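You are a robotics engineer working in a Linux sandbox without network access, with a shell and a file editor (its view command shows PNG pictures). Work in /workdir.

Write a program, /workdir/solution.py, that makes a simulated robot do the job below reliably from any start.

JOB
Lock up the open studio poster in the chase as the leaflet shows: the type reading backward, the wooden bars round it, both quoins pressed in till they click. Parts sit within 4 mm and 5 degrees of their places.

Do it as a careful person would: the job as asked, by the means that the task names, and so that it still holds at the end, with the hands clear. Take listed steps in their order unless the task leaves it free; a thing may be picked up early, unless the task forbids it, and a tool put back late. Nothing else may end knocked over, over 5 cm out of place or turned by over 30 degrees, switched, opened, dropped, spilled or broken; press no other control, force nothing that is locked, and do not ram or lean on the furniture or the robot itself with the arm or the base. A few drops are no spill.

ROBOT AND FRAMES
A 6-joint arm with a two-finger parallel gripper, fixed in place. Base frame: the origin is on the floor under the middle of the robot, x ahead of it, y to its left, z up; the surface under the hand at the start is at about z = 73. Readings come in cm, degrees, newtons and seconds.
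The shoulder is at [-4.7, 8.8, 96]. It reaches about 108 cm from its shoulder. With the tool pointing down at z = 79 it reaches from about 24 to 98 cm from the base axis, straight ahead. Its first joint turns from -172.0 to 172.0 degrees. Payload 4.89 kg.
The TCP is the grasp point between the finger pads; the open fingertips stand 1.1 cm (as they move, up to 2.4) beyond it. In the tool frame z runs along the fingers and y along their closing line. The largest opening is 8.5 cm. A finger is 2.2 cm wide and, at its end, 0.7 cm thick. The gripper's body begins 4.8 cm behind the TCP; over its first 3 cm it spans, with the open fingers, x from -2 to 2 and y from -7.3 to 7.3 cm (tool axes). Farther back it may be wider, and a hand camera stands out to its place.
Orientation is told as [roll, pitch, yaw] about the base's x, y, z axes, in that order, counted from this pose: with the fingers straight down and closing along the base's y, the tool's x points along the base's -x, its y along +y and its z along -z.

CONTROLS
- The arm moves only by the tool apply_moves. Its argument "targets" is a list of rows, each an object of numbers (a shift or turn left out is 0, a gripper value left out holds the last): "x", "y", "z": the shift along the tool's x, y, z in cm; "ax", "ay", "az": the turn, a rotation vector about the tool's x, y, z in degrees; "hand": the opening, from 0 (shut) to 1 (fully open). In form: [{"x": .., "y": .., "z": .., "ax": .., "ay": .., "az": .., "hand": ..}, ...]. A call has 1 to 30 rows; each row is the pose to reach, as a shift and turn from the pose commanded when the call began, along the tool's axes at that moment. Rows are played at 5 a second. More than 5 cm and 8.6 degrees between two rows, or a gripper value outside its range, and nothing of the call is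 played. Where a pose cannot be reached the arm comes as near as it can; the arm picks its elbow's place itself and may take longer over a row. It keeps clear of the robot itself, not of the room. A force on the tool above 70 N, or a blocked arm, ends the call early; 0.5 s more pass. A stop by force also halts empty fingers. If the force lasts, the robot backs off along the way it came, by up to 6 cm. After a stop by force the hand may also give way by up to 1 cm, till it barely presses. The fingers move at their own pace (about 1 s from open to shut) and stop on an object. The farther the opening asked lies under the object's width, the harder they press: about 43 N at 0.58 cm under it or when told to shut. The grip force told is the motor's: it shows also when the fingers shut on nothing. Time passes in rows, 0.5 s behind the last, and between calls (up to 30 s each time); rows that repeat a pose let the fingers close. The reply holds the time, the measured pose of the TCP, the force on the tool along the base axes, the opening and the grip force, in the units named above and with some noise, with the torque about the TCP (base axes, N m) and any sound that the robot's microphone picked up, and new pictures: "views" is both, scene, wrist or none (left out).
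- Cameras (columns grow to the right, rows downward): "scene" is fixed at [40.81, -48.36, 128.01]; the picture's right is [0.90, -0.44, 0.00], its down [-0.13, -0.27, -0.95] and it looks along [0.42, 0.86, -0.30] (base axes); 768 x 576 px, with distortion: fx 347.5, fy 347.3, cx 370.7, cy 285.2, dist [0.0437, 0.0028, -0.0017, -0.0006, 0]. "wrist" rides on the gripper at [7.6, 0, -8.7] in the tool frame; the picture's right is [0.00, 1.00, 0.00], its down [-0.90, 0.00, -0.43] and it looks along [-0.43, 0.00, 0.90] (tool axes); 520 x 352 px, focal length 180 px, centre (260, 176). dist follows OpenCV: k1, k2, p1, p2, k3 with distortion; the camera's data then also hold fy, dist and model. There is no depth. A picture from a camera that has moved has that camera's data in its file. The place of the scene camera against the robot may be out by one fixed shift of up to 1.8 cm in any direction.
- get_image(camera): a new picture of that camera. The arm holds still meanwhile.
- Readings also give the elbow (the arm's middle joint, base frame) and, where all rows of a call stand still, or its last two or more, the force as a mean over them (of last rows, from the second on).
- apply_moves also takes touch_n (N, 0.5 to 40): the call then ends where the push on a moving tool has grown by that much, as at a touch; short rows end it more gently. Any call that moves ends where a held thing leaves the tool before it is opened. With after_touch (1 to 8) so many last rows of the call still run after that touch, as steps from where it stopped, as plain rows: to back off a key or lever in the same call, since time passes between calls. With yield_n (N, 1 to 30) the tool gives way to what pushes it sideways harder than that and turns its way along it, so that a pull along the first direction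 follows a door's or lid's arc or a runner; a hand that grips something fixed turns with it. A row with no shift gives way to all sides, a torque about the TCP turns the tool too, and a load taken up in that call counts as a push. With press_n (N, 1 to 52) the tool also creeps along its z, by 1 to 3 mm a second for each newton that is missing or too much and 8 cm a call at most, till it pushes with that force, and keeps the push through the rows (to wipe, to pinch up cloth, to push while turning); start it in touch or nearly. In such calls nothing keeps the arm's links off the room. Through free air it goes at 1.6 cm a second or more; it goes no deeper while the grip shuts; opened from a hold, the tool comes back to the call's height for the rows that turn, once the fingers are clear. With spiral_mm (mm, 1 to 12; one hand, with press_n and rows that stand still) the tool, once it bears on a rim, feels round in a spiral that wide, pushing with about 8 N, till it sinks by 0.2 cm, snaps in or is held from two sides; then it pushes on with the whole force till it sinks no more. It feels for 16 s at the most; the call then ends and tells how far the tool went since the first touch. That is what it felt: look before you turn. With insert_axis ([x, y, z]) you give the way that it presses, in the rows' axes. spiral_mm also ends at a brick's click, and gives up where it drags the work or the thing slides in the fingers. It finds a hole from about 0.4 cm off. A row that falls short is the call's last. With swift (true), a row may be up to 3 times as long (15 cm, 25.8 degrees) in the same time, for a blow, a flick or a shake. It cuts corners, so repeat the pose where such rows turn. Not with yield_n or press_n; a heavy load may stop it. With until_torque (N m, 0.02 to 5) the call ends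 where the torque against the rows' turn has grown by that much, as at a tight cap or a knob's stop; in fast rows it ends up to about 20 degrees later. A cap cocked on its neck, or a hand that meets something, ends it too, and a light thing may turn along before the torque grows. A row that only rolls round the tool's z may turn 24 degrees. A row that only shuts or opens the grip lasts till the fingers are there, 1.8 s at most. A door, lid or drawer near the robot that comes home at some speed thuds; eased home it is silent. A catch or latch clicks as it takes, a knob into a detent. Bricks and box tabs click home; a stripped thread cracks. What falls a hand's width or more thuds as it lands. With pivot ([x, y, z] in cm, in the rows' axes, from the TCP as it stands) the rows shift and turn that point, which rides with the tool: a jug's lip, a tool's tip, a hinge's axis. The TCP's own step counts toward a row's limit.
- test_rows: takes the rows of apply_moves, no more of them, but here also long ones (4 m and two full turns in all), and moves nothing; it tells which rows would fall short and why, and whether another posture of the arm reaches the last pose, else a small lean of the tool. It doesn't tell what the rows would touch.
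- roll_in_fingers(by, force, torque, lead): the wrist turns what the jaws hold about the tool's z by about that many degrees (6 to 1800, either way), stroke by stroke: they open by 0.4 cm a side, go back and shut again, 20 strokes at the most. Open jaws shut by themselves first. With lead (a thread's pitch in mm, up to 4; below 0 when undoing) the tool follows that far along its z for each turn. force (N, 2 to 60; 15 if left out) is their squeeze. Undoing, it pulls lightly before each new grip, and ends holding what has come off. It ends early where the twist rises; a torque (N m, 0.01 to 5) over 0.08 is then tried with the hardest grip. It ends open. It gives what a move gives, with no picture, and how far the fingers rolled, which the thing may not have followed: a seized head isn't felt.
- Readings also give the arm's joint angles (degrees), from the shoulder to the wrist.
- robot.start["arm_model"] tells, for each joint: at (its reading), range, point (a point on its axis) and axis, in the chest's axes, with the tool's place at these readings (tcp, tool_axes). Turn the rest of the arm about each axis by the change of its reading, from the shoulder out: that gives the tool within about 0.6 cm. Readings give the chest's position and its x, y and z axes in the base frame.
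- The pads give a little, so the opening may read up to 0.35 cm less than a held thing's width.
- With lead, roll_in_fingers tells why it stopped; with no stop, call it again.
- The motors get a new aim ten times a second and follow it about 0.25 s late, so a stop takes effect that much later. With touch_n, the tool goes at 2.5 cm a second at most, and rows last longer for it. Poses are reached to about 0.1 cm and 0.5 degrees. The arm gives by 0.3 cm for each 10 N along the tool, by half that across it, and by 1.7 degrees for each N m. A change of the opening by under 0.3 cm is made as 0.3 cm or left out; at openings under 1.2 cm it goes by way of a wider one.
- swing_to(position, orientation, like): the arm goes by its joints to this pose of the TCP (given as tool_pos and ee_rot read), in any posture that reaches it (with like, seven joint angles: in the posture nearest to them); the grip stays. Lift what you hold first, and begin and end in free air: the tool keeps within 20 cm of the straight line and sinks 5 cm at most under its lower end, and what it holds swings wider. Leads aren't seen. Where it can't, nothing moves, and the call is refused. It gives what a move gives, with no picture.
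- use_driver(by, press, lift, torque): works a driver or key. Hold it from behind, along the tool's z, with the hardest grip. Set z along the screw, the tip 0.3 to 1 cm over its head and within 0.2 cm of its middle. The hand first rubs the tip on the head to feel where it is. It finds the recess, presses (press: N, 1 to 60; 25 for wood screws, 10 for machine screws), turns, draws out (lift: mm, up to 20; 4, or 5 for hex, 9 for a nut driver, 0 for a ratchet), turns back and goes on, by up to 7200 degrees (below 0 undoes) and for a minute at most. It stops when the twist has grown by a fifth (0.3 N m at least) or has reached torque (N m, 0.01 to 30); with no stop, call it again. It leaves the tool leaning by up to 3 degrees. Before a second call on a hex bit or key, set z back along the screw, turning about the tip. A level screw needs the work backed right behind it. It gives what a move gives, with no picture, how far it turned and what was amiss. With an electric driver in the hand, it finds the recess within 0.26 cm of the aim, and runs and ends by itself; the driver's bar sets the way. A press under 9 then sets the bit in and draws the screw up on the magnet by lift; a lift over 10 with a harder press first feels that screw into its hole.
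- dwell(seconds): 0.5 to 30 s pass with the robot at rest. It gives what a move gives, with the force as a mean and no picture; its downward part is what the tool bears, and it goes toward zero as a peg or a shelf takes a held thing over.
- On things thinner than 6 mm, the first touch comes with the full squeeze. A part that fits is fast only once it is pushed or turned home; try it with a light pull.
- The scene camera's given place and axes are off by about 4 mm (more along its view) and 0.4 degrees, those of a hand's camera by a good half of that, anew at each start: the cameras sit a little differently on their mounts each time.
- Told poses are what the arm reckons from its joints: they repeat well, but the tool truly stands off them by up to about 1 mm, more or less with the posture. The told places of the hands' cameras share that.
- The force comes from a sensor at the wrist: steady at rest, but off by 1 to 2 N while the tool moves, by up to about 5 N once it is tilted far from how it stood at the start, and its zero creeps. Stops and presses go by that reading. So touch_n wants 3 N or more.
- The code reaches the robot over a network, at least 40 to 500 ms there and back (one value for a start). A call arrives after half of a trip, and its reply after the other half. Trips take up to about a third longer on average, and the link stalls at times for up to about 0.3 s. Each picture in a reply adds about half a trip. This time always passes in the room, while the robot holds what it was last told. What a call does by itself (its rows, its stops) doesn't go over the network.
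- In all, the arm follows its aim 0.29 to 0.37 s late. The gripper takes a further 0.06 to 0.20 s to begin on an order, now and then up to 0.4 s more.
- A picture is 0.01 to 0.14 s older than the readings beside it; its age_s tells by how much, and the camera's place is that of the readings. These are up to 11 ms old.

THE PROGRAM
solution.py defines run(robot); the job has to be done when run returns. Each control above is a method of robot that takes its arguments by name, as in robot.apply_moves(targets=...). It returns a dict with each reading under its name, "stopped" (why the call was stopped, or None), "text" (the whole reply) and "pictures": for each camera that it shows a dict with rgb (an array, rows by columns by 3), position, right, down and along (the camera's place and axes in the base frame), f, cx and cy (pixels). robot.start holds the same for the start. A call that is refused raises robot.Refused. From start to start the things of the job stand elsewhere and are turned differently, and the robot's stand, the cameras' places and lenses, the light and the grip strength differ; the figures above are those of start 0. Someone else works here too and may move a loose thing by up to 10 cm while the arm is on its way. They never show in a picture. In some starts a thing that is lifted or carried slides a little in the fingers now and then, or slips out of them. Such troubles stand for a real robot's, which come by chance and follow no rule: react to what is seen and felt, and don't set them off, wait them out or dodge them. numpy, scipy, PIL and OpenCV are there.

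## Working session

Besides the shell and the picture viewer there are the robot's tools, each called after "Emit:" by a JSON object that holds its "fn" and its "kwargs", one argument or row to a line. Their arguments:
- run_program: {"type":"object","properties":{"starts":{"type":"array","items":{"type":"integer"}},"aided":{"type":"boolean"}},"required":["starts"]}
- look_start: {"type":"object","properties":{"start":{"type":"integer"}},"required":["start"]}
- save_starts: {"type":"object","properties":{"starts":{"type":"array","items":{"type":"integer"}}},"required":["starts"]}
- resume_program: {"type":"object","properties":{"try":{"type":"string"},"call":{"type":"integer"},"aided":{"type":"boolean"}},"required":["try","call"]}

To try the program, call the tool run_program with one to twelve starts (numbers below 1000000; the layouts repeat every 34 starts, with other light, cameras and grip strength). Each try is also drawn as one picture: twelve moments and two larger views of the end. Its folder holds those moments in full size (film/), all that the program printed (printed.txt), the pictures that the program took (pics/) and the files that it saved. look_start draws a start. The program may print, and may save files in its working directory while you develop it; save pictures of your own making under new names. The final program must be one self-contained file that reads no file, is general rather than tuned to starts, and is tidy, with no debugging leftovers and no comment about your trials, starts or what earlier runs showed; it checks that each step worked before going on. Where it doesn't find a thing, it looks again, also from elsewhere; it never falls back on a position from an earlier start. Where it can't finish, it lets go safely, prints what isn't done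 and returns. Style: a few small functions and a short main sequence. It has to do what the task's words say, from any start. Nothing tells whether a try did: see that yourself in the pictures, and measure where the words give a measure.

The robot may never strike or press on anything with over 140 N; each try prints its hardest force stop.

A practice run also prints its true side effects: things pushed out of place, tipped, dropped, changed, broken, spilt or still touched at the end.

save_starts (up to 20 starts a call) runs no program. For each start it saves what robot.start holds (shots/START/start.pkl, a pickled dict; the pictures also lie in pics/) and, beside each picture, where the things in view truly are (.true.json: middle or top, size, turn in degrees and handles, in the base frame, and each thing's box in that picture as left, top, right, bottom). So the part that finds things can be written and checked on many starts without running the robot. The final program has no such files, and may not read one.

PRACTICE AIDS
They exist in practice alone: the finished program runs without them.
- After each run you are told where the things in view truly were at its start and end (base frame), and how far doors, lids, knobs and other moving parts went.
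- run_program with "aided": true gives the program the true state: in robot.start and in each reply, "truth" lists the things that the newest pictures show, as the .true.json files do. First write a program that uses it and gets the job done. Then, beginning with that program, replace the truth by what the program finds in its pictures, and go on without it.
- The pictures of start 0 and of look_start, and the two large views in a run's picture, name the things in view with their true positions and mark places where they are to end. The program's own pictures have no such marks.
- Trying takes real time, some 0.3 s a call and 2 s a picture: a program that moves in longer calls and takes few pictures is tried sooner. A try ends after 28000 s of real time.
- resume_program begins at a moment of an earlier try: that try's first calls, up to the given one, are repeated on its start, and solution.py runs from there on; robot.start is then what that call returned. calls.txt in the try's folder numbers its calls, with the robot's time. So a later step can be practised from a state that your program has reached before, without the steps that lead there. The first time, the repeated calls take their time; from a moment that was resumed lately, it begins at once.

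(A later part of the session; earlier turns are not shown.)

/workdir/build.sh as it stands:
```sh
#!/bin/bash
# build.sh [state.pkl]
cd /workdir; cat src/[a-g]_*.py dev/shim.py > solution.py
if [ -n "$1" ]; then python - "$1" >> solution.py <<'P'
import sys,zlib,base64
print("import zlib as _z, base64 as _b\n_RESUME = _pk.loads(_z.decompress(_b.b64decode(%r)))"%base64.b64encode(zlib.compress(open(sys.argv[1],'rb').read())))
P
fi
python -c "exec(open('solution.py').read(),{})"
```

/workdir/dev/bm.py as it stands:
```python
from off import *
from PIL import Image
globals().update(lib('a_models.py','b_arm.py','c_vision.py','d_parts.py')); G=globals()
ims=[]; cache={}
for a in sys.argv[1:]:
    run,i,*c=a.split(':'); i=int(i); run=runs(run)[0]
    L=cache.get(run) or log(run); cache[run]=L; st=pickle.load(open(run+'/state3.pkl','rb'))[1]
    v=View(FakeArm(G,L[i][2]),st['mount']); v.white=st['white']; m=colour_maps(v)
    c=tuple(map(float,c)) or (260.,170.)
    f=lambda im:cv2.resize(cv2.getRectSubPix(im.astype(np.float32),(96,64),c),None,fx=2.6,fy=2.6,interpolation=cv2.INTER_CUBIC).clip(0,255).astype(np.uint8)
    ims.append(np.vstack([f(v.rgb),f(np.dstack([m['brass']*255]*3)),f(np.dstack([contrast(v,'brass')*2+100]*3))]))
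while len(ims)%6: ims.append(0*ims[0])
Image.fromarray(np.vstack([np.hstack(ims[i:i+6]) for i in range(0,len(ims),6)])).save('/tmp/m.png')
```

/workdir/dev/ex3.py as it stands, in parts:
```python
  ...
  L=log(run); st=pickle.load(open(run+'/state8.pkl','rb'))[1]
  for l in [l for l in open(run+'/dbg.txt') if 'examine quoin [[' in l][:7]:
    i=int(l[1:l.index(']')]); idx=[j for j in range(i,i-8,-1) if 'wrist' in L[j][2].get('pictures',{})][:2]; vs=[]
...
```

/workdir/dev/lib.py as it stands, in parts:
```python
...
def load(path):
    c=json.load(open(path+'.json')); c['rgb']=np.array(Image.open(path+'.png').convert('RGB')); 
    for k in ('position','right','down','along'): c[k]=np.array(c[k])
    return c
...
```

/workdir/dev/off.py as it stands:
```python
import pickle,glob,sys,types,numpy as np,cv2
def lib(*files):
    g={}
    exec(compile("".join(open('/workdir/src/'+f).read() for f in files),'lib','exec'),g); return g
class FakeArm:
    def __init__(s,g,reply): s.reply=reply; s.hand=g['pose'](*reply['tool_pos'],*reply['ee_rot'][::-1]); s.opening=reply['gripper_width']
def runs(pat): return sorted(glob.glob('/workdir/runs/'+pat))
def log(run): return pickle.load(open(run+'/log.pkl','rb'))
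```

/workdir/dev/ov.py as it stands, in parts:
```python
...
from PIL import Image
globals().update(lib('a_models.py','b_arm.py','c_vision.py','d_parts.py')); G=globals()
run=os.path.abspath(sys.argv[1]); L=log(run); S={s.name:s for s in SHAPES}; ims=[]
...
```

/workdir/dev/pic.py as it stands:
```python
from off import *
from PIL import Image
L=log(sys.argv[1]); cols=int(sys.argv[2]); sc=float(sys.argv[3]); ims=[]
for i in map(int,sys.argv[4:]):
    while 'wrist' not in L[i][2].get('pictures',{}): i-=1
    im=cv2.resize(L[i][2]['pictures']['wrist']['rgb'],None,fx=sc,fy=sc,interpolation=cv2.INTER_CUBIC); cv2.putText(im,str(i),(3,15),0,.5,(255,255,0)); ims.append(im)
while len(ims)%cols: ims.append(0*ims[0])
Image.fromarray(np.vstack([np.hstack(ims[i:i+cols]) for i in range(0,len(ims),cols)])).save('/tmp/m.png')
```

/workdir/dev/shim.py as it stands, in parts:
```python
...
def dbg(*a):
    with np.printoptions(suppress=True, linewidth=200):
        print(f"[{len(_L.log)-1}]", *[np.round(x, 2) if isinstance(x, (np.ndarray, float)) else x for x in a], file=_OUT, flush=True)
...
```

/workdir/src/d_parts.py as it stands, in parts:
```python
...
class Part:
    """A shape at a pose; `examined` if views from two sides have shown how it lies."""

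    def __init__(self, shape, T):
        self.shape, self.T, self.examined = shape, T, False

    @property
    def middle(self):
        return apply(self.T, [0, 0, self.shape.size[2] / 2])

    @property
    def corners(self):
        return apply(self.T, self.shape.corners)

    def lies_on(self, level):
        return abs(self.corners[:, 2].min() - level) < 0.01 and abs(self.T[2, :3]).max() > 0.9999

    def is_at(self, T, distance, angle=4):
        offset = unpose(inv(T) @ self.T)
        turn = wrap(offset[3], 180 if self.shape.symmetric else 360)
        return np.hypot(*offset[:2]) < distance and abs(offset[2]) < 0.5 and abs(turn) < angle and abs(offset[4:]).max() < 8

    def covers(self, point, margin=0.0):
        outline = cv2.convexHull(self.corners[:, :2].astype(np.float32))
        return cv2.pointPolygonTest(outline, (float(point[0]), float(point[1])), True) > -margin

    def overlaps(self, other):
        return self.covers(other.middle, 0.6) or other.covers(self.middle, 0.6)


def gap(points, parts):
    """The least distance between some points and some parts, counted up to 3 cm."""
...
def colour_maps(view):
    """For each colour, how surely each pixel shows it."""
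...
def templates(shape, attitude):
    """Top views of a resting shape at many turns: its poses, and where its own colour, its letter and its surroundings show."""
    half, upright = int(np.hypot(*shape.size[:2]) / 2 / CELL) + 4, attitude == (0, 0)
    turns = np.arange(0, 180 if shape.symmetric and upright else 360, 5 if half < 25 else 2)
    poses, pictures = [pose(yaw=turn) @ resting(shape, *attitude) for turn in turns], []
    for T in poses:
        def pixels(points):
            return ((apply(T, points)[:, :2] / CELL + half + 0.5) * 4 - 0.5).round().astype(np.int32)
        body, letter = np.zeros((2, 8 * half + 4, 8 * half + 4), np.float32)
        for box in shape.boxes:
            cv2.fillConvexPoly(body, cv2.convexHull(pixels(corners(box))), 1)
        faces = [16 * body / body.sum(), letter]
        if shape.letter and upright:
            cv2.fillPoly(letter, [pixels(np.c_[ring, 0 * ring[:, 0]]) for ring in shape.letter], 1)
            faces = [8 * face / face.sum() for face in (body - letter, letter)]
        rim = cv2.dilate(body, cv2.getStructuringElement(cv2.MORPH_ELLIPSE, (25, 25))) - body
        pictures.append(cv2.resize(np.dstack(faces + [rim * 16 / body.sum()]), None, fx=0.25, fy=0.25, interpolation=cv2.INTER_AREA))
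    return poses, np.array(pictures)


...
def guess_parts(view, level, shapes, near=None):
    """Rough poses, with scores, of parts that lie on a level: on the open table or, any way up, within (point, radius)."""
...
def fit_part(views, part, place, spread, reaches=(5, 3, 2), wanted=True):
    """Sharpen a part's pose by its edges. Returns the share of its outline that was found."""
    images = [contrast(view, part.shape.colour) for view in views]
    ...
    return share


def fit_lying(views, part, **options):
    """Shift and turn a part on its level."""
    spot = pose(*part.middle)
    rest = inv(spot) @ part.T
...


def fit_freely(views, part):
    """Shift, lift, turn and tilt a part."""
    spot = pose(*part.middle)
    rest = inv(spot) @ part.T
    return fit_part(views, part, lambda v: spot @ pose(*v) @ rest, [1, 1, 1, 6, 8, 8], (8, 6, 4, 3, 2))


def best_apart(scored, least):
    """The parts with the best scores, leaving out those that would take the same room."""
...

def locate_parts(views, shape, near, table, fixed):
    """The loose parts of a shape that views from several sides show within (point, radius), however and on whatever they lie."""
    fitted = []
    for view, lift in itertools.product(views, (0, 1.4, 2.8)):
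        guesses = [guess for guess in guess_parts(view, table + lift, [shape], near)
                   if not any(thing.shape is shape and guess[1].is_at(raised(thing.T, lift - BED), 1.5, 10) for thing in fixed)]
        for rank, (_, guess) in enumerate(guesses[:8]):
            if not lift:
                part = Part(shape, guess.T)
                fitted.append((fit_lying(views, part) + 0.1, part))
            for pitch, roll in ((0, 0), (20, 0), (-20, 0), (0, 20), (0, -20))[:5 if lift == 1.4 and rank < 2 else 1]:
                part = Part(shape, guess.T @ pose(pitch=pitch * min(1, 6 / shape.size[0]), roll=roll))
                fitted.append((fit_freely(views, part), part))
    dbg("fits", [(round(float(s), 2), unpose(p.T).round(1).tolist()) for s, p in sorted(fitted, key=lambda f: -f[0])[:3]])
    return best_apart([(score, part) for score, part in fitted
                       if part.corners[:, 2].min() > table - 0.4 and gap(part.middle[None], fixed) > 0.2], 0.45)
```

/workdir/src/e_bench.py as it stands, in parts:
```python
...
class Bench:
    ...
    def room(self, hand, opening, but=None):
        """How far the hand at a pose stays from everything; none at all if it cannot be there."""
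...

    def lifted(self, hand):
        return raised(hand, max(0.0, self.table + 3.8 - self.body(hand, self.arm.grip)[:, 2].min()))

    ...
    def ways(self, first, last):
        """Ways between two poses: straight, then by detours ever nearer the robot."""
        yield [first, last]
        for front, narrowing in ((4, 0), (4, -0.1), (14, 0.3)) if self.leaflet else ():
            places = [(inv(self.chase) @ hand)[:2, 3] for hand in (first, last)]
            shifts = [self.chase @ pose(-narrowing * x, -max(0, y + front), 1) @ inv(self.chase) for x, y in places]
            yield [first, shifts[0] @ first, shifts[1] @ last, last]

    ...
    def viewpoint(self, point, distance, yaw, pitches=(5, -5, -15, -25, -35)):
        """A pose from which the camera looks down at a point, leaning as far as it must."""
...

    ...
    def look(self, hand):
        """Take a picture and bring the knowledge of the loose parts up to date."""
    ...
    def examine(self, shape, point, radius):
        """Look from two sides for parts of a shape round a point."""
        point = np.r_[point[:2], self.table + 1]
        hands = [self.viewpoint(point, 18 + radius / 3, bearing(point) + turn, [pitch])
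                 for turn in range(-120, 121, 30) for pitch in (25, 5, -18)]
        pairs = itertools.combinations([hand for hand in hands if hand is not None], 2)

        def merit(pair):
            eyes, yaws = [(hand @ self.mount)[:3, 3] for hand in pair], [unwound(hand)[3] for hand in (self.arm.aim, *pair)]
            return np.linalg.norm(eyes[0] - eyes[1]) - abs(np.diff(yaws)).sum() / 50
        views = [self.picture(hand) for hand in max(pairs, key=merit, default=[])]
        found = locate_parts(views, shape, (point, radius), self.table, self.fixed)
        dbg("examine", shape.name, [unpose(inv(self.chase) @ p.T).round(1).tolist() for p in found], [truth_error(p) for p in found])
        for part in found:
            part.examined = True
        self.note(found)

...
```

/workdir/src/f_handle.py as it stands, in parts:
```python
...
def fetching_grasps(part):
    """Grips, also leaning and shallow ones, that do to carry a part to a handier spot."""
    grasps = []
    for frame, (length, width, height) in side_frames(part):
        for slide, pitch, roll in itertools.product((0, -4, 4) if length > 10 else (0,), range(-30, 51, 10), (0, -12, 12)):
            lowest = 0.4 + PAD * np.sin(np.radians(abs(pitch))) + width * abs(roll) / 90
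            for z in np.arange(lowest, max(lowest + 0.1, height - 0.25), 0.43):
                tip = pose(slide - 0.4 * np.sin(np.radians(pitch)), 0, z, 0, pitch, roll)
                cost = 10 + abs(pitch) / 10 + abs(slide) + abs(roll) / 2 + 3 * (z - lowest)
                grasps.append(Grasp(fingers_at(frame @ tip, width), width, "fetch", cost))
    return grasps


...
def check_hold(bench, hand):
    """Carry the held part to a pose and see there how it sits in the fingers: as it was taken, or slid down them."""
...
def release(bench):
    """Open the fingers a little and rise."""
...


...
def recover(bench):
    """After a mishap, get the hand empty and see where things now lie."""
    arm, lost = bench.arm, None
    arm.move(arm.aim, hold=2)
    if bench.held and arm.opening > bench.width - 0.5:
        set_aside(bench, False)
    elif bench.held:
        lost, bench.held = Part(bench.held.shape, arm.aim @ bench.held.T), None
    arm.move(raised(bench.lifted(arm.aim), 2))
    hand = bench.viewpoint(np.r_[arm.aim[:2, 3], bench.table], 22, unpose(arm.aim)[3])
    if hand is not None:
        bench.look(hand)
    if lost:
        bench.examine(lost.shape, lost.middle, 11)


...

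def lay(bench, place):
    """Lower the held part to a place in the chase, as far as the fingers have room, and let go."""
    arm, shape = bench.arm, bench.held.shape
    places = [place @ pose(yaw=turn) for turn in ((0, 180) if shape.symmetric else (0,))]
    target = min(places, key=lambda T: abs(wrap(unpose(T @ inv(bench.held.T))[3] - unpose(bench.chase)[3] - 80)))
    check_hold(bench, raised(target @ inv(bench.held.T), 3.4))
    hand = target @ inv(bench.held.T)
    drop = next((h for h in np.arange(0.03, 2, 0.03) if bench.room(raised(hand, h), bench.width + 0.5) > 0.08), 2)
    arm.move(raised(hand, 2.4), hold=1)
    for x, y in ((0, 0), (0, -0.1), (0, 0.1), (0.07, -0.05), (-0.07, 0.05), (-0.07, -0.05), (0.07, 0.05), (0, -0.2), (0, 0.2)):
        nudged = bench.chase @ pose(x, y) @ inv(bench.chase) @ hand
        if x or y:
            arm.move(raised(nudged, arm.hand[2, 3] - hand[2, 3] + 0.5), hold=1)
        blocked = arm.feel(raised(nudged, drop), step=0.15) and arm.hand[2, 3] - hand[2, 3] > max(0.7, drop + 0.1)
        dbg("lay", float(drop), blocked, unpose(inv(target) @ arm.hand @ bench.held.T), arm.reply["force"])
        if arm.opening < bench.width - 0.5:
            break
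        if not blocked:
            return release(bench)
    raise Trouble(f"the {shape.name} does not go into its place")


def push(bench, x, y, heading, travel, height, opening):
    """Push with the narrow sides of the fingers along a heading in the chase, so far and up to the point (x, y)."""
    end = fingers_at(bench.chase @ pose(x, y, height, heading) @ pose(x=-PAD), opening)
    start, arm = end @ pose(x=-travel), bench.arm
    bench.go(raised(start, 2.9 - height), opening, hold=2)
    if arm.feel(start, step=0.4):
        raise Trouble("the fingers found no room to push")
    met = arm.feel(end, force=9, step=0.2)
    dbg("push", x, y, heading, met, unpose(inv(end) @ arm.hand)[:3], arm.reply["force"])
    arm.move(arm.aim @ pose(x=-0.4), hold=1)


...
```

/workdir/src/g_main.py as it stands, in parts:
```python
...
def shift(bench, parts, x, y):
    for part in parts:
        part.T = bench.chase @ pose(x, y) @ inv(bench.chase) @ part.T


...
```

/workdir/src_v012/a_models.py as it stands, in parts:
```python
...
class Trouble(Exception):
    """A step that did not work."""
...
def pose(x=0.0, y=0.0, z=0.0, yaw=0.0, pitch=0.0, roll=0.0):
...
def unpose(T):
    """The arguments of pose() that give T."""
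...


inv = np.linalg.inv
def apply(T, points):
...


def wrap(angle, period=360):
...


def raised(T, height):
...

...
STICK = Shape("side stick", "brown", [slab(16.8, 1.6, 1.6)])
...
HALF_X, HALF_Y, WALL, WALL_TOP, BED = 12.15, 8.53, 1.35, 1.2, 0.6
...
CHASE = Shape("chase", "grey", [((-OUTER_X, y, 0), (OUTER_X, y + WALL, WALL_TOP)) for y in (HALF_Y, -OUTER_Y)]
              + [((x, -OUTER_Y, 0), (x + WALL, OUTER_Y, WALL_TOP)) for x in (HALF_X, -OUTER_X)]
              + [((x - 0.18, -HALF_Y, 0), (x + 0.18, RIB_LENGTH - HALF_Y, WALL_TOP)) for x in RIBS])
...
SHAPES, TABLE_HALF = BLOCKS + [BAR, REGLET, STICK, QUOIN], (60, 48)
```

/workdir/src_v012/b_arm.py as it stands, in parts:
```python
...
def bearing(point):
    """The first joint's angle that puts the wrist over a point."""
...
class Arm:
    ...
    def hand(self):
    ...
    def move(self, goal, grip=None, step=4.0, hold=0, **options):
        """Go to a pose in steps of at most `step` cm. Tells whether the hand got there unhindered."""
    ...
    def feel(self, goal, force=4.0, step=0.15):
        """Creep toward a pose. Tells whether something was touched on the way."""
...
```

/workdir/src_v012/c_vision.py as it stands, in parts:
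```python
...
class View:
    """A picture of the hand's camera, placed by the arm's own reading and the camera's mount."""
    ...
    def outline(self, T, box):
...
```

View /tmp/m.png

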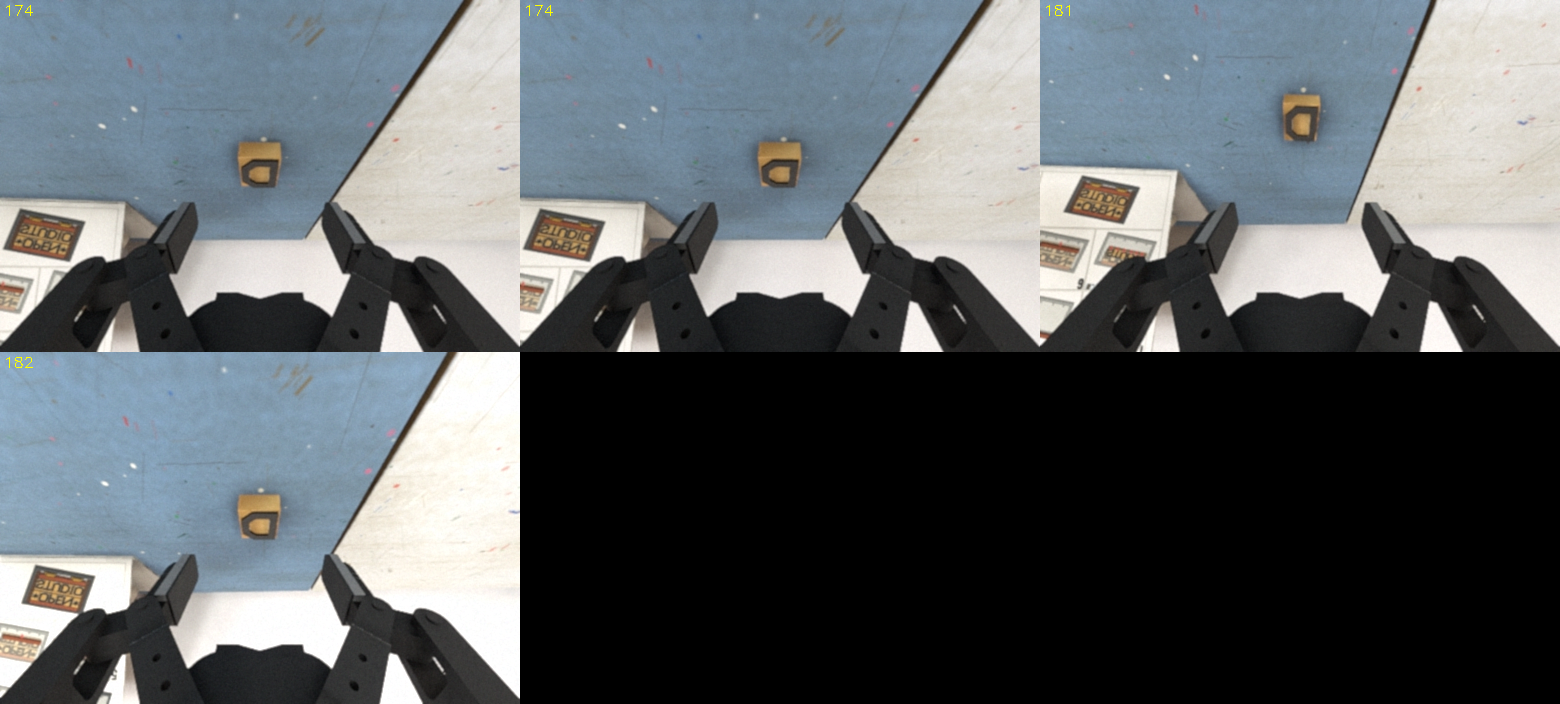

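```bash
cd /workdir; python - <<'E'
def cut(s,a,b,new): return s[:s.index(a)]+new+(s[s.index(b):] if b else '')
p='src/d_parts.py'; s=open(p).read()
s=cut(s,'def locate_parts',None,'''def agreement(view, part):
    """How well a part's silhouette agrees with what stands out from the table."""
    maps, drawn = view.maps, np.zeros_like(view.free)
    own = np.maximum(maps[part.shape.colour], view.free - maps["table"] - maps["grey"] * (not part.shape.letter))
    for box in part.shape.solids:
        cv2.fillConvexPoly(drawn, (16 * view.outline(part.T, box)).round().astype(np.int32), 1, shift=4)
    return (own * drawn).sum() / (np.maximum(own * cv2.dilate(drawn, np.ones((13, 13))), drawn * view.free).sum() + 1)


def locate_parts(views, shape, near, table, others):
    """The parts of a shape that views from several sides show within (point, radius), on the table or on the other things."""
    fitted = []
    for view, lift in itertools.product(views, (0, 1.4, 2.8)):
        guesses = [guess for _, guess in guess_parts(view, table + lift, [shape], near)
                   if not any(thing.shape is shape and guess.is_at(raised(thing.T, lift - BED), 1.5, 10) for thing in others)]
        for rank, guess in enumerate(guesses[:8]):
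            centre = pose(*guess.corners.mean(0))
            for turn in () if lift else (0, 180):
                part = Part(shape, centre @ pose(yaw=turn) @ inv(centre) @ guess.T)
                fitted.append((fit_lying(views, part, reaches=(8, 5, 3, 2)), part))
            for pitch, roll in ((0, 0), (20, 0), (-20, 0), (0, 20), (0, -20))[:5 if lift == 1.4 and rank < 2 else 1]:
                part = Part(shape, guess.T @ pose(pitch=pitch * min(1, 6 / shape.size[0]), roll=roll))
                if gap(part.points, others) < 2.5 or others[0].covers(part.middle):
                    share = fit_freely(views, part)
                    if gap(part.points, others) < 0.4 or others[0].covers(part.middle):
                        fitted.append((share, part))
    scored = [(share + 2 * np.mean([agreement(view, part) for view in views]) + 0.2 * part.lies_on(table), part) for share, part in fitted
              if share > 0.4 and part.corners[:, 2].min() > table - 0.4 and gap(part.middle[None], others) > 0.2]
    dbg("fits", [(round(float(s), 2), unpose(p.T).round(1).tolist()) for s, p in sorted(scored, key=lambda f: -f[0])[:3]])
    return best_apart(scored, 1.4)
''')
s=s.replace('''    def lies_on(self''','''    @property
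    def points(self):
        return apply(self.T, self.shape.points)

    def lies_on(self''')
open(p,'w').write(s)

p='src/e_bench.py'; s=open(p).read()
s=s.replace('''        hands = [self.viewpoint(point, 18 + radius / 3, bearing(point) + turn, [pitch])
                 for turn in range(-120, 121, 30) for pitch in (25, 5, -18)]''','''        hands = [self.viewpoint(point, 18 + radius / 3, bearing(point) + turn, pitches)
                 for turn in range(-120, 121, 20) for pitches in ([25], [5], [-18, -30, -42])]''')
s=s.replace('''        found = locate_parts(views, shape, (point, radius), self.table, self.fixed)''','''        others = self.fixed + [part for part in self.loose if part.shape is not shape]
        found = locate_parts(views, shape, (point, radius), self.table, others)''')
s=s.replace('''    def lifted(self, hand):''','''    def shifted(self, T, x, y):
        """A pose moved along the axes of the chase."""
        return self.chase @ pose(x, y) @ inv(self.chase) @ T

    def lifted(self, hand):''')
s=s.replace('''            places = [(inv(self.chase) @ hand)[:2, 3] for hand in (first, last)]
            shifts = [self.chase @ pose(-narrowing * x, -max(0, y + front), 1) @ inv(self.chase) for x, y in places]
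            yield [first, shifts[0] @ first, shifts[1] @ last, last]''','''            places = [(hand, *(inv(self.chase) @ hand)[:2, 3]) for hand in (first, last)]
            yield [first, *[raised(self.shifted(hand, -narrowing * x, -max(0, y + front)), 1) for hand, x, y in places], last]''')
open(p,'w').write(s)

p='src/f_handle.py'; s=open(p).read()
s=s.replace("(0, -4, 4) if length > 10","(0, -4, 4, -7.5, 7.5) if length > 10")
s=s.replace('''    hand = bench.viewpoint(np.r_[arm.aim[:2, 3], bench.table], 22, unpose(arm.aim)[3])
    if hand is not None:
        bench.look(hand)
    if lost:
        bench.examine(lost.shape, lost.middle, 11)
''','''    hand = bench.viewpoint(np.r_[arm.aim[:2, 3], bench.table], 22, unpose(arm.aim)[3])
    if lost:
        bench.examine(lost.shape, lost.middle, 11)
    elif hand is not None:
        bench.look(hand)
''')
s=cut(s,'def lay(','def push(','''def lower(bench, hand):
    """Lower the held part toward a pose of the hand, as far as the fingers have room, trying beside it if it meets an edge."""
    arm = bench.arm
    drop = next((h for h in np.arange(0.03, 2, 0.03) if bench.room(raised(hand, h), bench.width + 0.5) > 0.08), 2)
    arm.move(raised(hand, 2.4 + drop / 2), hold=1)
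    for x, y in ((0, 0), (0, -0.1), (0, 0.1), (0.07, -0.05), (-0.07, 0.05), (-0.07, -0.05), (0.07, 0.05), (0, -0.2), (0, 0.2)):
        nudged = bench.shifted(hand, x, y)
        if x or y:
            arm.move(raised(nudged, arm.hand[2, 3] - hand[2, 3] + 0.5), hold=1)
        blocked = arm.feel(raised(nudged, drop)) and arm.hand[2, 3] - hand[2, 3] > max(0.7, drop + 0.1)
        dbg("lay", float(drop), blocked, unpose(inv(hand) @ arm.hand), arm.reply["force"])
        if arm.opening < bench.width - 0.5:
            break
        if not blocked:
            return
    raise Trouble(f"the {bench.held.shape.name} does not go into its place")


def lay(bench, place):
    """Put the held part into its place in the chase. A side stick goes in end first and is slid up to the wall."""
    shape = bench.held.shape
    places = [place @ pose(yaw=turn) for turn in ((0, 180) if shape.symmetric else (0,))]
    target = min(places, key=lambda T: abs(wrap(unpose(T @ inv(bench.held.T))[3] - unpose(bench.chase)[3] - 80)))
    check_hold(bench, raised(target @ inv(bench.held.T), 3.4))
    lower(bench, target @ inv(bench.held.T) @ (pose(x=0.2, pitch=-4.5) if shape is STICK else pose()))
    if shape is STICK:
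        met = bench.arm.feel(bench.shifted(bench.arm.aim, 0, -0.75), force=5, step=0.1)
        dbg("slide", met, unpose(inv(place) @ bench.arm.hand @ bench.held.T), bench.arm.reply["force"])
    release(bench)


''')
open(p,'w').write(s)
p='src/g_main.py'; s=open(p).read()
s=s.replace("part.T = bench.chase @ pose(x, y) @ inv(bench.chase) @ part.T","part.T = bench.shifted(part.T, x, y)")
open(p,'w').write(s)
E
./build.sh; cd dev; cat > ex4.py <<'E'
from off import *
import time
G=lib('a_models.py','b_arm.py','c_vision.py','d_parts.py'); G['dbg']=lambda *a:0; globals().update(G)
ALL=SHAPES+[CHASE]; S={s.name:s for s in SHAPES}
for run in runs(sys.argv[1]):
  L=log(run); st=pickle.load(open(sorted(glob.glob(run+'/state*.pkl'))[-1],'rb'))[1]; out=[]
  for l in [l for l in open(run+'/dbg.txt') if 'examine ' in l and '[[' in l][:8]:
    i=int(l[1:l.index(']')]); idx=[j for j in range(i,i-8,-1) if 'wrist' in L[j][2].get('pictures',{})][:2]; vs=[]
    for j in idx:
        v=View(FakeArm(G,L[j][2]),st['mount']); v.white=st['white']; v.maps=colour_maps(v); vs.append(v)
    s=S[l[l.index('examine')+8:l.index(' [[')]]
    n=eval(l[l.index('[['):l.index(']]')+2])[0]; T=st['chase']@pose(*n); t=time.time()
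    f=locate_parts(vs,s,(T[:3,3],4),st['table'],[Part(ALL[k],T) for k,T in st['fixed']])
    out.append('%d %s %s %.0fs'%(i,s.name[-3:],[unpose(inv(st['chase'])@p.T)[2:].round(1).tolist() for p in f],time.time()-t))
  print(run[-7:],'; '.join(out))
E
python ex4.py '013*'
```

```text
start11 180 r D [[-0.6, 121.6, -0.0, 0.0]] 1s; 212 r U [[-0.6, 173.0, -0.0, 0.0]] 1s; 340 oin [[0.2, -72.0, -0.0, 90.0]] 0s; 343 oin [[0.2, 67.6, -0.0, 90.0]] 0s; 346 oin [[0.2, 67.7, -0.0, 90.0]] 0s; 359 oin [[0.2, 29.8, -0.0, 90.0]] 0s; 372 oin [[0.2, 179.1, -0.0, 90.0]] 0s; 382 oin [[0.2, 179.5, -0.0, 90.0]] 0s
_start3 294 oin [[0.2, 115.0, -0.0, 90.0]] 1s; 304 oin [[0.2, 110.3, -0.0, 90.0]] 1s; 317 oin [[0.2, -156.8, -0.0, 90.0]] 0s; 330 oin [[0.2, 30.3, -0.0, 90.0]] 0s; 340 oin [[0.2, 29.2, -0.0, 90.0]] 0s; 349 oin [[0.2, 30.8, -0.0, 90.0]] 0s; 352 oin [[0.2, 29.5, -0.0, 90.0]] 0s; 355 oin [[0.2, 30.0, -0.0, 90.0]] 0s
_start4 318 oin [[0.2, -167.9, -0.0, 90.0]] 0s; 321 oin [[0.2, -167.4, -0.0, 90.0]] 0s; 334 oin [[0.2, 30.3, -0.0, 90.0]] 0s; 347 oin [[0.2, -149.3, -0.0, 90.0]] 0s; 360 oin [[0.2, -0.9, -0.0, 90.0]] 0s; 373 oin [[0.2, -149.5, -0.0, 90.0]] 0s; 388 oin [[0.2, 30.7, -0.0, 90.0]] 0s; 401 oin [[0.2, -149.1, -0.0, 90.0]] 0s
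_start5 283 ick [[0.7, 90.0, -4.1, 21.0]] 1s
```

```bash
cd /workdir; python - <<'E'
p='src/d_parts.py'; s=open(p).read()
s=s.replace('''def fit_freely(views, part):
    """Shift, lift, turn and tilt a part."""
    spot = pose(*part.middle)
    rest = inv(spot) @ part.T
    return fit_part(views, part, lambda v: spot @ pose(*v) @ rest, [1, 1, 1, 6, 8, 8], (8, 6, 4, 3, 2))
''','''def fit_freely(views, part):
    """Shift, lift, turn and tilt a part. A long one is not rolled, since that hardly shows."""
    start, rolls = part.T, part.shape.size[0] < 10
    return fit_part(views, part, lambda v: start @ pose(*v[:5], v[5] * rolls), [1, 1, 1, 6, 8, 8], (8, 6, 4, 3, 2))
''')
s=s.replace('''            for pitch, roll in ((0, 0), (20, 0), (-20, 0), (0, 20), (0, -20))[:5 if lift == 1.4 and rank < 2 else 1]:
                part = Part(shape, guess.T @ pose(pitch=pitch * min(1, 6 / shape.size[0]), roll=roll))
''','''            for pitch, roll in [(0, 0)] + tilts * (lift == 1.4 and rank < 2):
                part = Part(shape, guess.T @ pose(pitch=pitch, roll=roll))
''').replace('''    fitted = []
    for view, lift in''','''    fitted, tilts = [], [(20, 0), (-20, 0), (0, 20), (0, -20)] if shape.size[0] < 10 else [(6, 0), (-6, 0)]
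    for view, lift in''')
open(p,'w').write(s)
E
./build.sh; cd dev; python ex4.py '013_start5'
```

```text
_start5 283 ick [[0.5, 90.0, -4.3, 0.0]] 1s
```

Emit:
{"fn": "run_program", "kwargs": {
  "starts": [3,4,5,11]
}}

```text
start 3: the program ran to its end; ended at 802 s after 371 calls; force stops 0; side effects: none; picture: runs/014_start3/film.png
truly, at the start (base frame, cm): long furniture bar middle [59.8, 17.7, 73.8], turned 114.0 degrees; star type block middle [45.8, 71.7, 74.2], turned 42.0 degrees; letter o type block middle [25.3, 51.3, 74.2], turned 134.0 degrees; letter p type block middle [22.6, 85.0, 74.2], turned -32.0 degrees; letter e type block middle [41.2, 36.9, 74.2], turned 127.0 degrees; letter n type block middle [31.6, 58.2, 74.2], turned -129.0 degrees; star type block middle [40.4, 69.7, 74.2], turned -139.0 degrees; thin reglet middle [68.5, 39.8, 73.8], turned 26.0 degrees; letter s type block middle [59.5, 62.5, 74.2], turned 45.0 degrees; letter t type block middle [15.7, 74.7, 74.2], turned -121.0 degrees; letter u type block middle [22.2, 66.0, 74.2], turned -23.0 degrees; letter d type block middle [14.2, 62.4, 74.2], turned -1.0 degrees; letter i type block middle [34.3, 76.1, 74.2], turned -137.0 degrees; letter o type block middle [39.5, 85.7, 74.2], turned -5.0 degrees; long furniture bar middle [77.5, 34.8, 73.8], turned 41.0 degrees; side stick middle [78.4, 24.4, 73.8], turned 59.0 degrees
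truly, at the end (base frame, cm): long furniture bar middle [55.1, 54.5, 74.4], turned 135.0 degrees; star type block middle [46.3, 58.3, 74.8], turned -45.0 degrees; letter o type block middle [56.4, 48.3, 74.8], turned -45.0 degrees; letter p type block middle [53.7, 50.9, 74.8], turned -45.0 degrees; letter e type block middle [51.6, 53.0, 74.8], turned -45.0 degrees; letter n type block middle [49.0, 55.6, 74.8], turned 135.0 degrees; star type block middle [58.9, 45.7, 74.8], turned 135.0 degrees; thin reglet middle [50.4, 49.8, 74.4], turned -45.0 degrees; letter s type block middle [54.4, 41.5, 74.8], turned -45.0 degrees; letter t type block middle [51.9, 44.0, 74.8], turned -45.0 degrees; letter u type block middle [49.2, 46.6, 74.8], turned -45.0 degrees; letter d type block middle [46.5, 49.3, 74.8], turned -45.0 degrees; letter i type block middle [44.4, 51.4, 74.8], turned 135.0 degrees; letter o type block middle [42.3, 53.5, 74.8], turned 135.0 degrees; long furniture bar middle [45.7, 45.1, 74.4], turned -45.0 degrees; side stick middle [41.8, 57.2, 74.4], turned 45.0 degrees
The forme is locked up.
cpu 21

start 4: the program ran to its end; ended at 1070 s after 404 calls; force stops 0; side effects: none; picture: runs/014_start4/film.png
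truly, at the start (base frame, cm): long furniture bar middle [70.6, 56.9, 73.8], turned 127.0 degrees; star type block middle [53.5, 74.5, 74.2], turned 21.0 degrees; letter o type block middle [30.3, 69.2, 74.2], turned -29.0 degrees; letter p type block middle [25.3, 76.5, 74.2], turned -10.0 degrees; letter e type block middle [48.7, 82.8, 74.2], turned 114.0 degrees; letter n type block middle [36.5, 86.4, 74.2], turned 112.0 degrees; star type block middle [40.8, 77.2, 74.2], turned 50.0 degrees; thin reglet middle [81.1, 41.3, 73.8], turned -150.0 degrees; letter s type block middle [36.6, 64.4, 74.2], turned -121.0 degrees; letter t type block middle [33.3, 53.6, 74.2], turned 130.0 degrees; letter u type block middle [26.1, 59.4, 74.2], turned 144.0 degrees; letter d type block middle [33.2, 95.1, 74.2], turned 134.0 degrees; letter i type block middle [50.6, 35.3, 74.2], turned 92.0 degrees; letter o type block middle [61.1, 69.5, 74.2], turned 38.0 degrees; long furniture bar middle [84.1, 32.8, 73.8], turned 46.0 degrees; side stick middle [85.3, 13.1, 73.8], turned 59.0 degrees
truly, at the end (base frame, cm): long furniture bar middle [52.7, 45.1, 74.4], turned 135.0 degrees; star type block middle [53.3, 58.3, 74.8], turned -45.0 degrees; letter o type block middle [49.4, 53.5, 74.8], turned -45.0 degrees; letter p type block middle [60.8, 50.9, 74.8], turned -45.0 degrees; letter e type block middle [58.7, 53.0, 74.8], turned -45.0 degrees; letter n type block middle [56.1, 55.7, 74.8], turned -45.0 degrees; star type block middle [66.0, 45.7, 74.8], turned -45.0 degrees; thin reglet middle [57.5, 49.8, 74.4], turned 135.0 degrees; letter s type block middle [61.4, 41.4, 74.8], turned 135.0 degrees; letter t type block middle [58.9, 43.9, 74.8], turned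 -45.0 degrees; letter u type block middle [56.3, 46.5, 74.8], turned -45.0 degrees; letter d type block middle [53.5, 49.3, 74.8], turned -45.0 degrees; letter i type block middle [51.5, 51.3, 74.8], turned -45.0 degrees; letter o type block middle [63.4, 48.3, 74.8], turned -45.0 degrees; long furniture bar middle [62.2, 54.5, 74.4], turned -45.0 degrees; side stick middle [48.9, 57.2, 74.4], turned 45.0 degrees
The forme is locked up.
cpu 22

start 5: the program ran to its end; ended at 959 s after 407 calls; force stops 0; side effects: none; picture: runs/014_start5/film.png
truly, at the start (base frame, cm): long furniture bar middle [66.8, 33.2, 73.8], turned 56.0 degrees; star type block middle [18.1, 60.7, 74.2], turned 74.0 degrees; letter o type block middle [33.4, 52.3, 74.2], turned 123.0 degrees; letter p type block middle [35.0, 82.1, 74.2], turned 150.0 degrees; letter e type block middle [35.8, 61.4, 74.2], turned 127.0 degrees; letter n type block middle [17.8, 86.4, 74.2], turned -159.0 degrees; star type block middle [13.4, 66.2, 74.2], turned -56.0 degrees; thin reglet middle [64.1, 52.4, 73.8], turned -47.0 degrees; letter s type block middle [29.8, 68.5, 74.2], turned 129.0 degrees; letter t type block middle [41.4, 74.8, 74.2], turned -153.0 degrees; letter u type block middle [40.1, 38.2, 74.2], turned -55.0 degrees; letter d type block middle [26.3, 56.5, 74.2], turned 61.0 degrees; letter i type block middle [48.5, 67.7, 74.2], turned 118.0 degrees; letter o type block middle [7.9, 73.8, 74.2], turned 81.0 degrees; long furniture bar middle [81.8, 31.1, 73.8], turned -129.0 degrees; side stick middle [75.9, 49.0, 73.8], turned -48.0 degrees
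truly, at the end (base frame, cm): long furniture bar middle [49.3, 41.5, 74.4], turned -45.0 degrees; star type block middle [62.4, 42.2, 74.8], turned -45.0 degrees; letter o type block middle [59.9, 44.7, 74.8], turned -45.0 degrees; letter p type block middle [57.3, 47.4, 74.8], turned -45.0 degrees; letter e type block middle [55.1, 49.5, 74.8], turned -45.0 degrees; letter n type block middle [52.5, 52.1, 74.8], turned 135.0 degrees; star type block middle [49.8, 54.7, 74.8], turned 135.0 degrees; thin reglet middle [53.9, 46.3, 74.4], turned -45.0 degrees; letter s type block middle [57.9, 37.9, 74.8], turned -45.0 degrees; letter t type block middle [55.4, 40.4, 74.8], turned -45.0 degrees; letter u type block middle [52.8, 43.0, 74.8], turned -45.0 degrees; letter d type block middle [50.0, 45.7, 74.8], turned -45.0 degrees; letter i type block middle [47.9, 47.8, 74.8], turned -45.0 degrees; letter o type block middle [45.8, 49.9, 74.8], turned -45.0 degrees; long furniture bar middle [58.6, 51.0, 74.4], turned 135.0 degrees; side stick middle [45.4, 53.6, 74.4], turned 45.0 degrees
Stopped: the quoin could not be put in. Not done: set quoins, check forme
cpu 26

start 11: the program ran to its end; ended at 957 s after 428 calls; force stops 0; side effects: none; picture: runs/014_start11/film.png
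truly, at the start (base frame, cm): long furniture bar middle [72.3, 32.0, 73.8], turned 56.0 degrees; star type block middle [24.8, 56.8, 74.2], turned -78.0 degrees; letter o type block middle [42.2, 58.8, 74.2], turned 74.0 degrees; letter p type block middle [49.7, 65.4, 74.2], turned -74.0 degrees; letter e type block middle [45.7, 36.2, 74.2], turned 50.0 degrees; letter n type block middle [59.4, 76.2, 74.2], turned 152.0 degrees; star type block middle [33.4, 53.2, 74.2], turned 156.0 degrees; thin reglet middle [86.0, 4.4, 73.8], turned 120.0 degrees; letter s type block middle [60.3, 88.5, 74.2], turned -83.0 degrees; letter t type block middle [33.8, 90.3, 74.2], turned 150.0 degrees; letter u type block middle [29.6, 73.2, 74.2], turned -21.0 degrees; letter d type block middle [40.0, 69.0, 74.2], turned 82.0 degrees; letter i type block middle [19.5, 70.7, 74.2], turned -9.0 degrees; letter o type block middle [23.9, 65.8, 74.2], turned 49.0 degrees; long furniture bar middle [86.7, 24.6, 73.8], turned 44.0 degrees; side stick middle [77.8, 24.0, 73.8], turned -130.0 degrees
truly, at the end (base frame, cm): long furniture bar middle [56.3, 41.6, 74.4], turned -45.0 degrees; star type block middle [69.5, 42.2, 74.8], turned 135.0 degrees; letter o type block middle [67.0, 44.7, 74.8], turned -45.0 degrees; letter p type block middle [64.4, 47.4, 74.8], turned -45.0 degrees; letter e type block middle [62.2, 49.5, 74.8], turned -45.0 degrees; letter n type block middle [59.6, 52.1, 74.8], turned -45.0 degrees; star type block middle [56.9, 54.8, 74.8], turned 135.0 degrees; thin reglet middle [61.0, 46.3, 74.4], turned 135.0 degrees; letter s type block middle [64.9, 37.9, 74.8], turned -45.0 degrees; letter t type block middle [62.5, 40.4, 74.8], turned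 -45.0 degrees; letter u type block middle [59.8, 43.0, 74.8], turned -45.0 degrees; letter d type block middle [57.1, 45.8, 74.8], turned -45.0 degrees; letter i type block middle [55.0, 47.8, 74.8], turned -45.0 degrees; letter o type block middle [52.9, 49.9, 74.8], turned -45.0 degrees; long furniture bar middle [65.7, 51.0, 74.4], turned -45.0 degrees; side stick middle [52.4, 53.6, 74.4], turned -135.0 degrees
The forme is locked up.
cpu 24
```

```bash
cd /workdir; python dev/rep.py runs/014_* | cut -c1-150 | awk '/^==/{n=0} n++<26'; grep -h " slide " runs/014*/dbg.txt | cut -c1-100
```

```text
== runs/014_start11 429 calls The forme is locked up. | cpu 24
[92] TROUBLE the fingers met something on their way to the letter O 
[153] hold 0.66 [-0.13 0. 0.08] 0.76 [ 0. -0.25 0.09] 5.0 <letter O>
[158] laid 0.75 [-0.07 0.02 -1.55] letter O 
[180] laid 0.76 [ 0.08 0.08 -2.22] letter D 
[186] hold 0.49 [-0.3 0.15 0.49] 0.74 [ 0.02 -0.52 0.26] 5.0 <letter U>
[221] TROUBLE the arm was held up on its way stopped in row 3: the held thing left the tool; the commande 
[225] examine letter S [[-24.1, -0.5, -0.6, 175.6, -0.0, 0.0]] [''] 
[231] hold 0.57 [-0.15 0.01 0.57] 0.92 [-0.01 -0.28 0.17] 5.0 <letter S>
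[272] TROUBLE the arm was held up on its way stopped in row 4: the held thing left the tool; the commande 
[276] examine side stick [[22.8, -2.7, -0.6, 93.1, -0.0, 0.0]] [''] 
[304] not confirmed side stick [('quoin', 45.6, -2.1, 68.4, 90.0)] 
[312] survey 3 [quo quo sid] 
[313] not confirmed side stick [('quoin', 45.6, -2.1, 68.4, 90.0)] 
[321] survey 3 [quo quo sid] 
[322] not confirmed side stick [('quoin', 45.6, -2.1, 69.1, 90.0)] 
[330] survey 3 [quo quo sid] 
[331] not confirmed side stick [('quoin', 45.6, -2.1, 68.5, 90.0)] 
[331] TROUBLE no side stick was found within reach 
[413] hold 0.53 [-0.17 -0.01 0.02] 0.5 [ 0.01 -0.32 0.01] 3.6 <quoin fit>
[415] lay 0.03 True [-0.02 0.03 1.49 -0.33 -0.1 0. <quoin fit>
== runs/014_start3 372 calls The forme is locked up. | cpu 21
[52] survey 17 [D E I N O O P S T U fur quo quo r reg sid sid] 
[164] TROUBLE the fingers missed the letter I 
[178] laid 0.56 [ 0.04 -0.02 0.64] letter I 
[200] laid 0.78 [ 0.05 0.17 -0.45] letter U 
[206] hold 0.91 [-0.14 -0.01 0.05] 0.94 [-0.01 -0.21 0.11] 5.0 <letter T>
[235] not confirmed furniture bar [('furniture bar', 29.6, 9.4, 86.5, 0.0), ('side stick', 37.6, 2.6, 103.6, 0.0)] 
[280] laid 0.96 [ 0.03 -0.18 0.02] letter O 
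[280] laid 1.0 [ 0.04 -0.18 -0.06] letter I 
[328] hold 0.47 [-0.2 0. -0.01] 0.52 [-0.07 -0.39 -0.03] 3.59 <quoin fit>
[360] hold 0.56 [-0.23 0. -0.05] 0.57 [-0.03 -0.44 -0.03] 3.59 <quoin fit>
== runs/014_start4 405 calls The forme is locked up. | cpu 22
[110] laid 0.68 [-0.03 0.07 -2.26] letter O 
[174] not confirmed letter D [] 
[182] survey 9 [D S T U fur quo quo sid sid] 
[183] not confirmed letter D [] 
[191] survey 9 [D S T U fur quo quo sid sid] 
[196] TROUBLE the letter D did not come up stopped in row 3: the held thing left the tool; the commande 
[200] examine letter D [[-49.0, 15.8, -0.6, 160.4, -0.0, 0.0]] [''] 
[239] hold 0.78 [-0.2 -0.04 -0.26] 0.95 [ 0.02 -0.3 0.08] 5.0 <letter T>
[250] hold 0.66 [-0.17 0.02 0.77] 0.91 [ 0.02 -0.3 0.25] 5.0 <letter S>
[312] laid 0.97 [ 0.04 -0.19 0.15] letter O 
[312] laid 0.93 [ 0.06 -0.16 -0.21] letter D 
[358] hold 0.52 [-0.19 -0.04 0. ] 0.56 [ 0. -0.38 0.02] 3.6 <quoin fit>
[360] lay 0.03 True [ 0.02 -0.02 1.23 0.2 -0.2 0. <quoin fit>
[404] laid 0.98 [ 0.1 -0.19 0.53] letter S 
== runs/014_start5 408 calls Stopped: the quoin could not be put in. Not done: set quoins, check forme | cpu 26
[38] TROUBLE the fingers missed the star 
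[60] survey 17 [D E I N O O P S T U fur quo quo r reg sid sid] 
[186] survey 8 [S T U fur quo quo sid sid] 
[276] laid 1.0 [ 0.01 -0.3 0.21] star 
[276] laid 0.96 [ 0.02 -0.33 0.32] letter O 
[276] laid 1.0 [ 0.03 -0.29 0.12] letter I 
[276] laid 0.92 [ 0.03 -0.24 0.01] letter D 
[276] laid 1.0 [ 0.03 -0.19 0.03] letter U 
[276] laid 1.0 [ 0.04 -0.18 -0.03] letter T 
[311] hold 0.5 [-0.24 -0. 0.03] 0.5 [-0.01 -0.49 0.07] 3.6 <quoin fit>
[313] lay 0.03 True [-0.03 -0. 1.03 0.16 0.1 -0.1 <quoin fit>
[319] top [ 0.04 -0.01 0.98] [-0.2, -0.6, 0.4] 
[319] TROUBLE not seated quoin 
[321] examine quoin [[-6.0, -8.2, 1.0, -179.6, 1.1, 38.7]] [''] 
[326] TROUBLE the fingers missed the quoin 
[350] hold 0.38 [0.07 0. 0.03] 0.37 [0.02 0.08 0.03] 3.6 <quoin fit>
[350] TROUBLE the quoin has shifted in the fingers 
[366] hold 0.33 [-0.06 -0. -0.04] 0.29 [ 0. -0.08 -0.08] 3.6 <quoin fit>
[366] TROUBLE the quoin has shifted in the fingers 
[382] hold 0.3 [-0.01 -0.01 0. ] 0.33 [-0.01 -0. -0. ] 3.6 <quoin fit>
[382] TROUBLE the quoin has shifted in the fingers 
[398] hold 0.33 [-0.01 0.01 0.02] 0.4 [ 0.01 -0. 0.02] 3.6 <quoin fit>
[398] TROUBLE the quoin has shifted in the fingers 
[285] slide True [-0.1  -0.02  1.18  0.11 -4.3   0.  ] [1.1, 0.9, 0.5]
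[343] slide True [-0.09 -0.01  1.22 -0.19 -4.3   0.1 ] [0.6, 0.8, -0.3]
[262] slide False [-0.13 -0.02  1.19 -0.   -4.5  -0.3 ] [1.0, 2.3, 1.6]
[289] slide False [-0.1   0.01  1.25 -0.09 -4.4  -0.1 ] [1.6, 3.3, 0.0]
[294] slide True [-0.18 -0.01  1.22 -0.22 -4.5  -0.  ] [1.3, 0.6, 1.6]
[332] slide False [  -0.1    -0.03    1.23 -179.94    4.9    -0.1 ] [3.1, 2.2, 0.3]
[258] slide False [ -0.11  -0.02   1.2  179.93   4.7    0.2 ] [1.9, 2.9, 2.8]
[285] slide True [ -0.11   0.04   1.28 179.9    4.9    0.09] [0.0, 0.0, 0.2]
```

```bash
cd /workdir; python dev/pic.py runs/014_start11 3 1 304 312 313; cp /tmp/m.png /tmp/m1.png;  python dev/pic.py runs/014_start4 3 1 174 183 192; python -c "
from PIL import Image
import numpy as np
Image.fromarray(np.vstack([np.array(Image.open(f)) for f in ('/tmp/m1.png','/tmp/m.png')])).save('/tmp/m1.png')"; cd dev; python bm.py 014_start5:311:260:200 014_start5:350:260:200 014_start5:382:260:200 014_start4:358:260:200 014_start3:360:260:200 014_start11:413:260:200; grep -B1 -A1 "^\[30[34]\]" ../runs/014_start11/dbg.txt | cut -c1-150
```

```text
[300] push 10.2 -2.17 180 False [-0.12  0.03  0.04] [2.9, -1.6, -0.1]
[304] not confirmed side stick [('quoin', 45.6, -2.1, 68.4, 90.0)]
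[312] survey 3 ['quo', 'quo', 'sid']Traceback (most recent call last):
  File "/workdir/dev/bm.py", line 11, in <module>
    ims.append(np.vstack([f(v.rgb),f(np.dstack([m['brass']*255]*3)),f(np.dstack([contrast(v,'brass')*2+100]*3))]))
                                                                                 ~~~~~~~~^^^^^^^^^^^
  File "lib", line 486, in contrast
AttributeError: 'View' object has no attribute 'maps'
```

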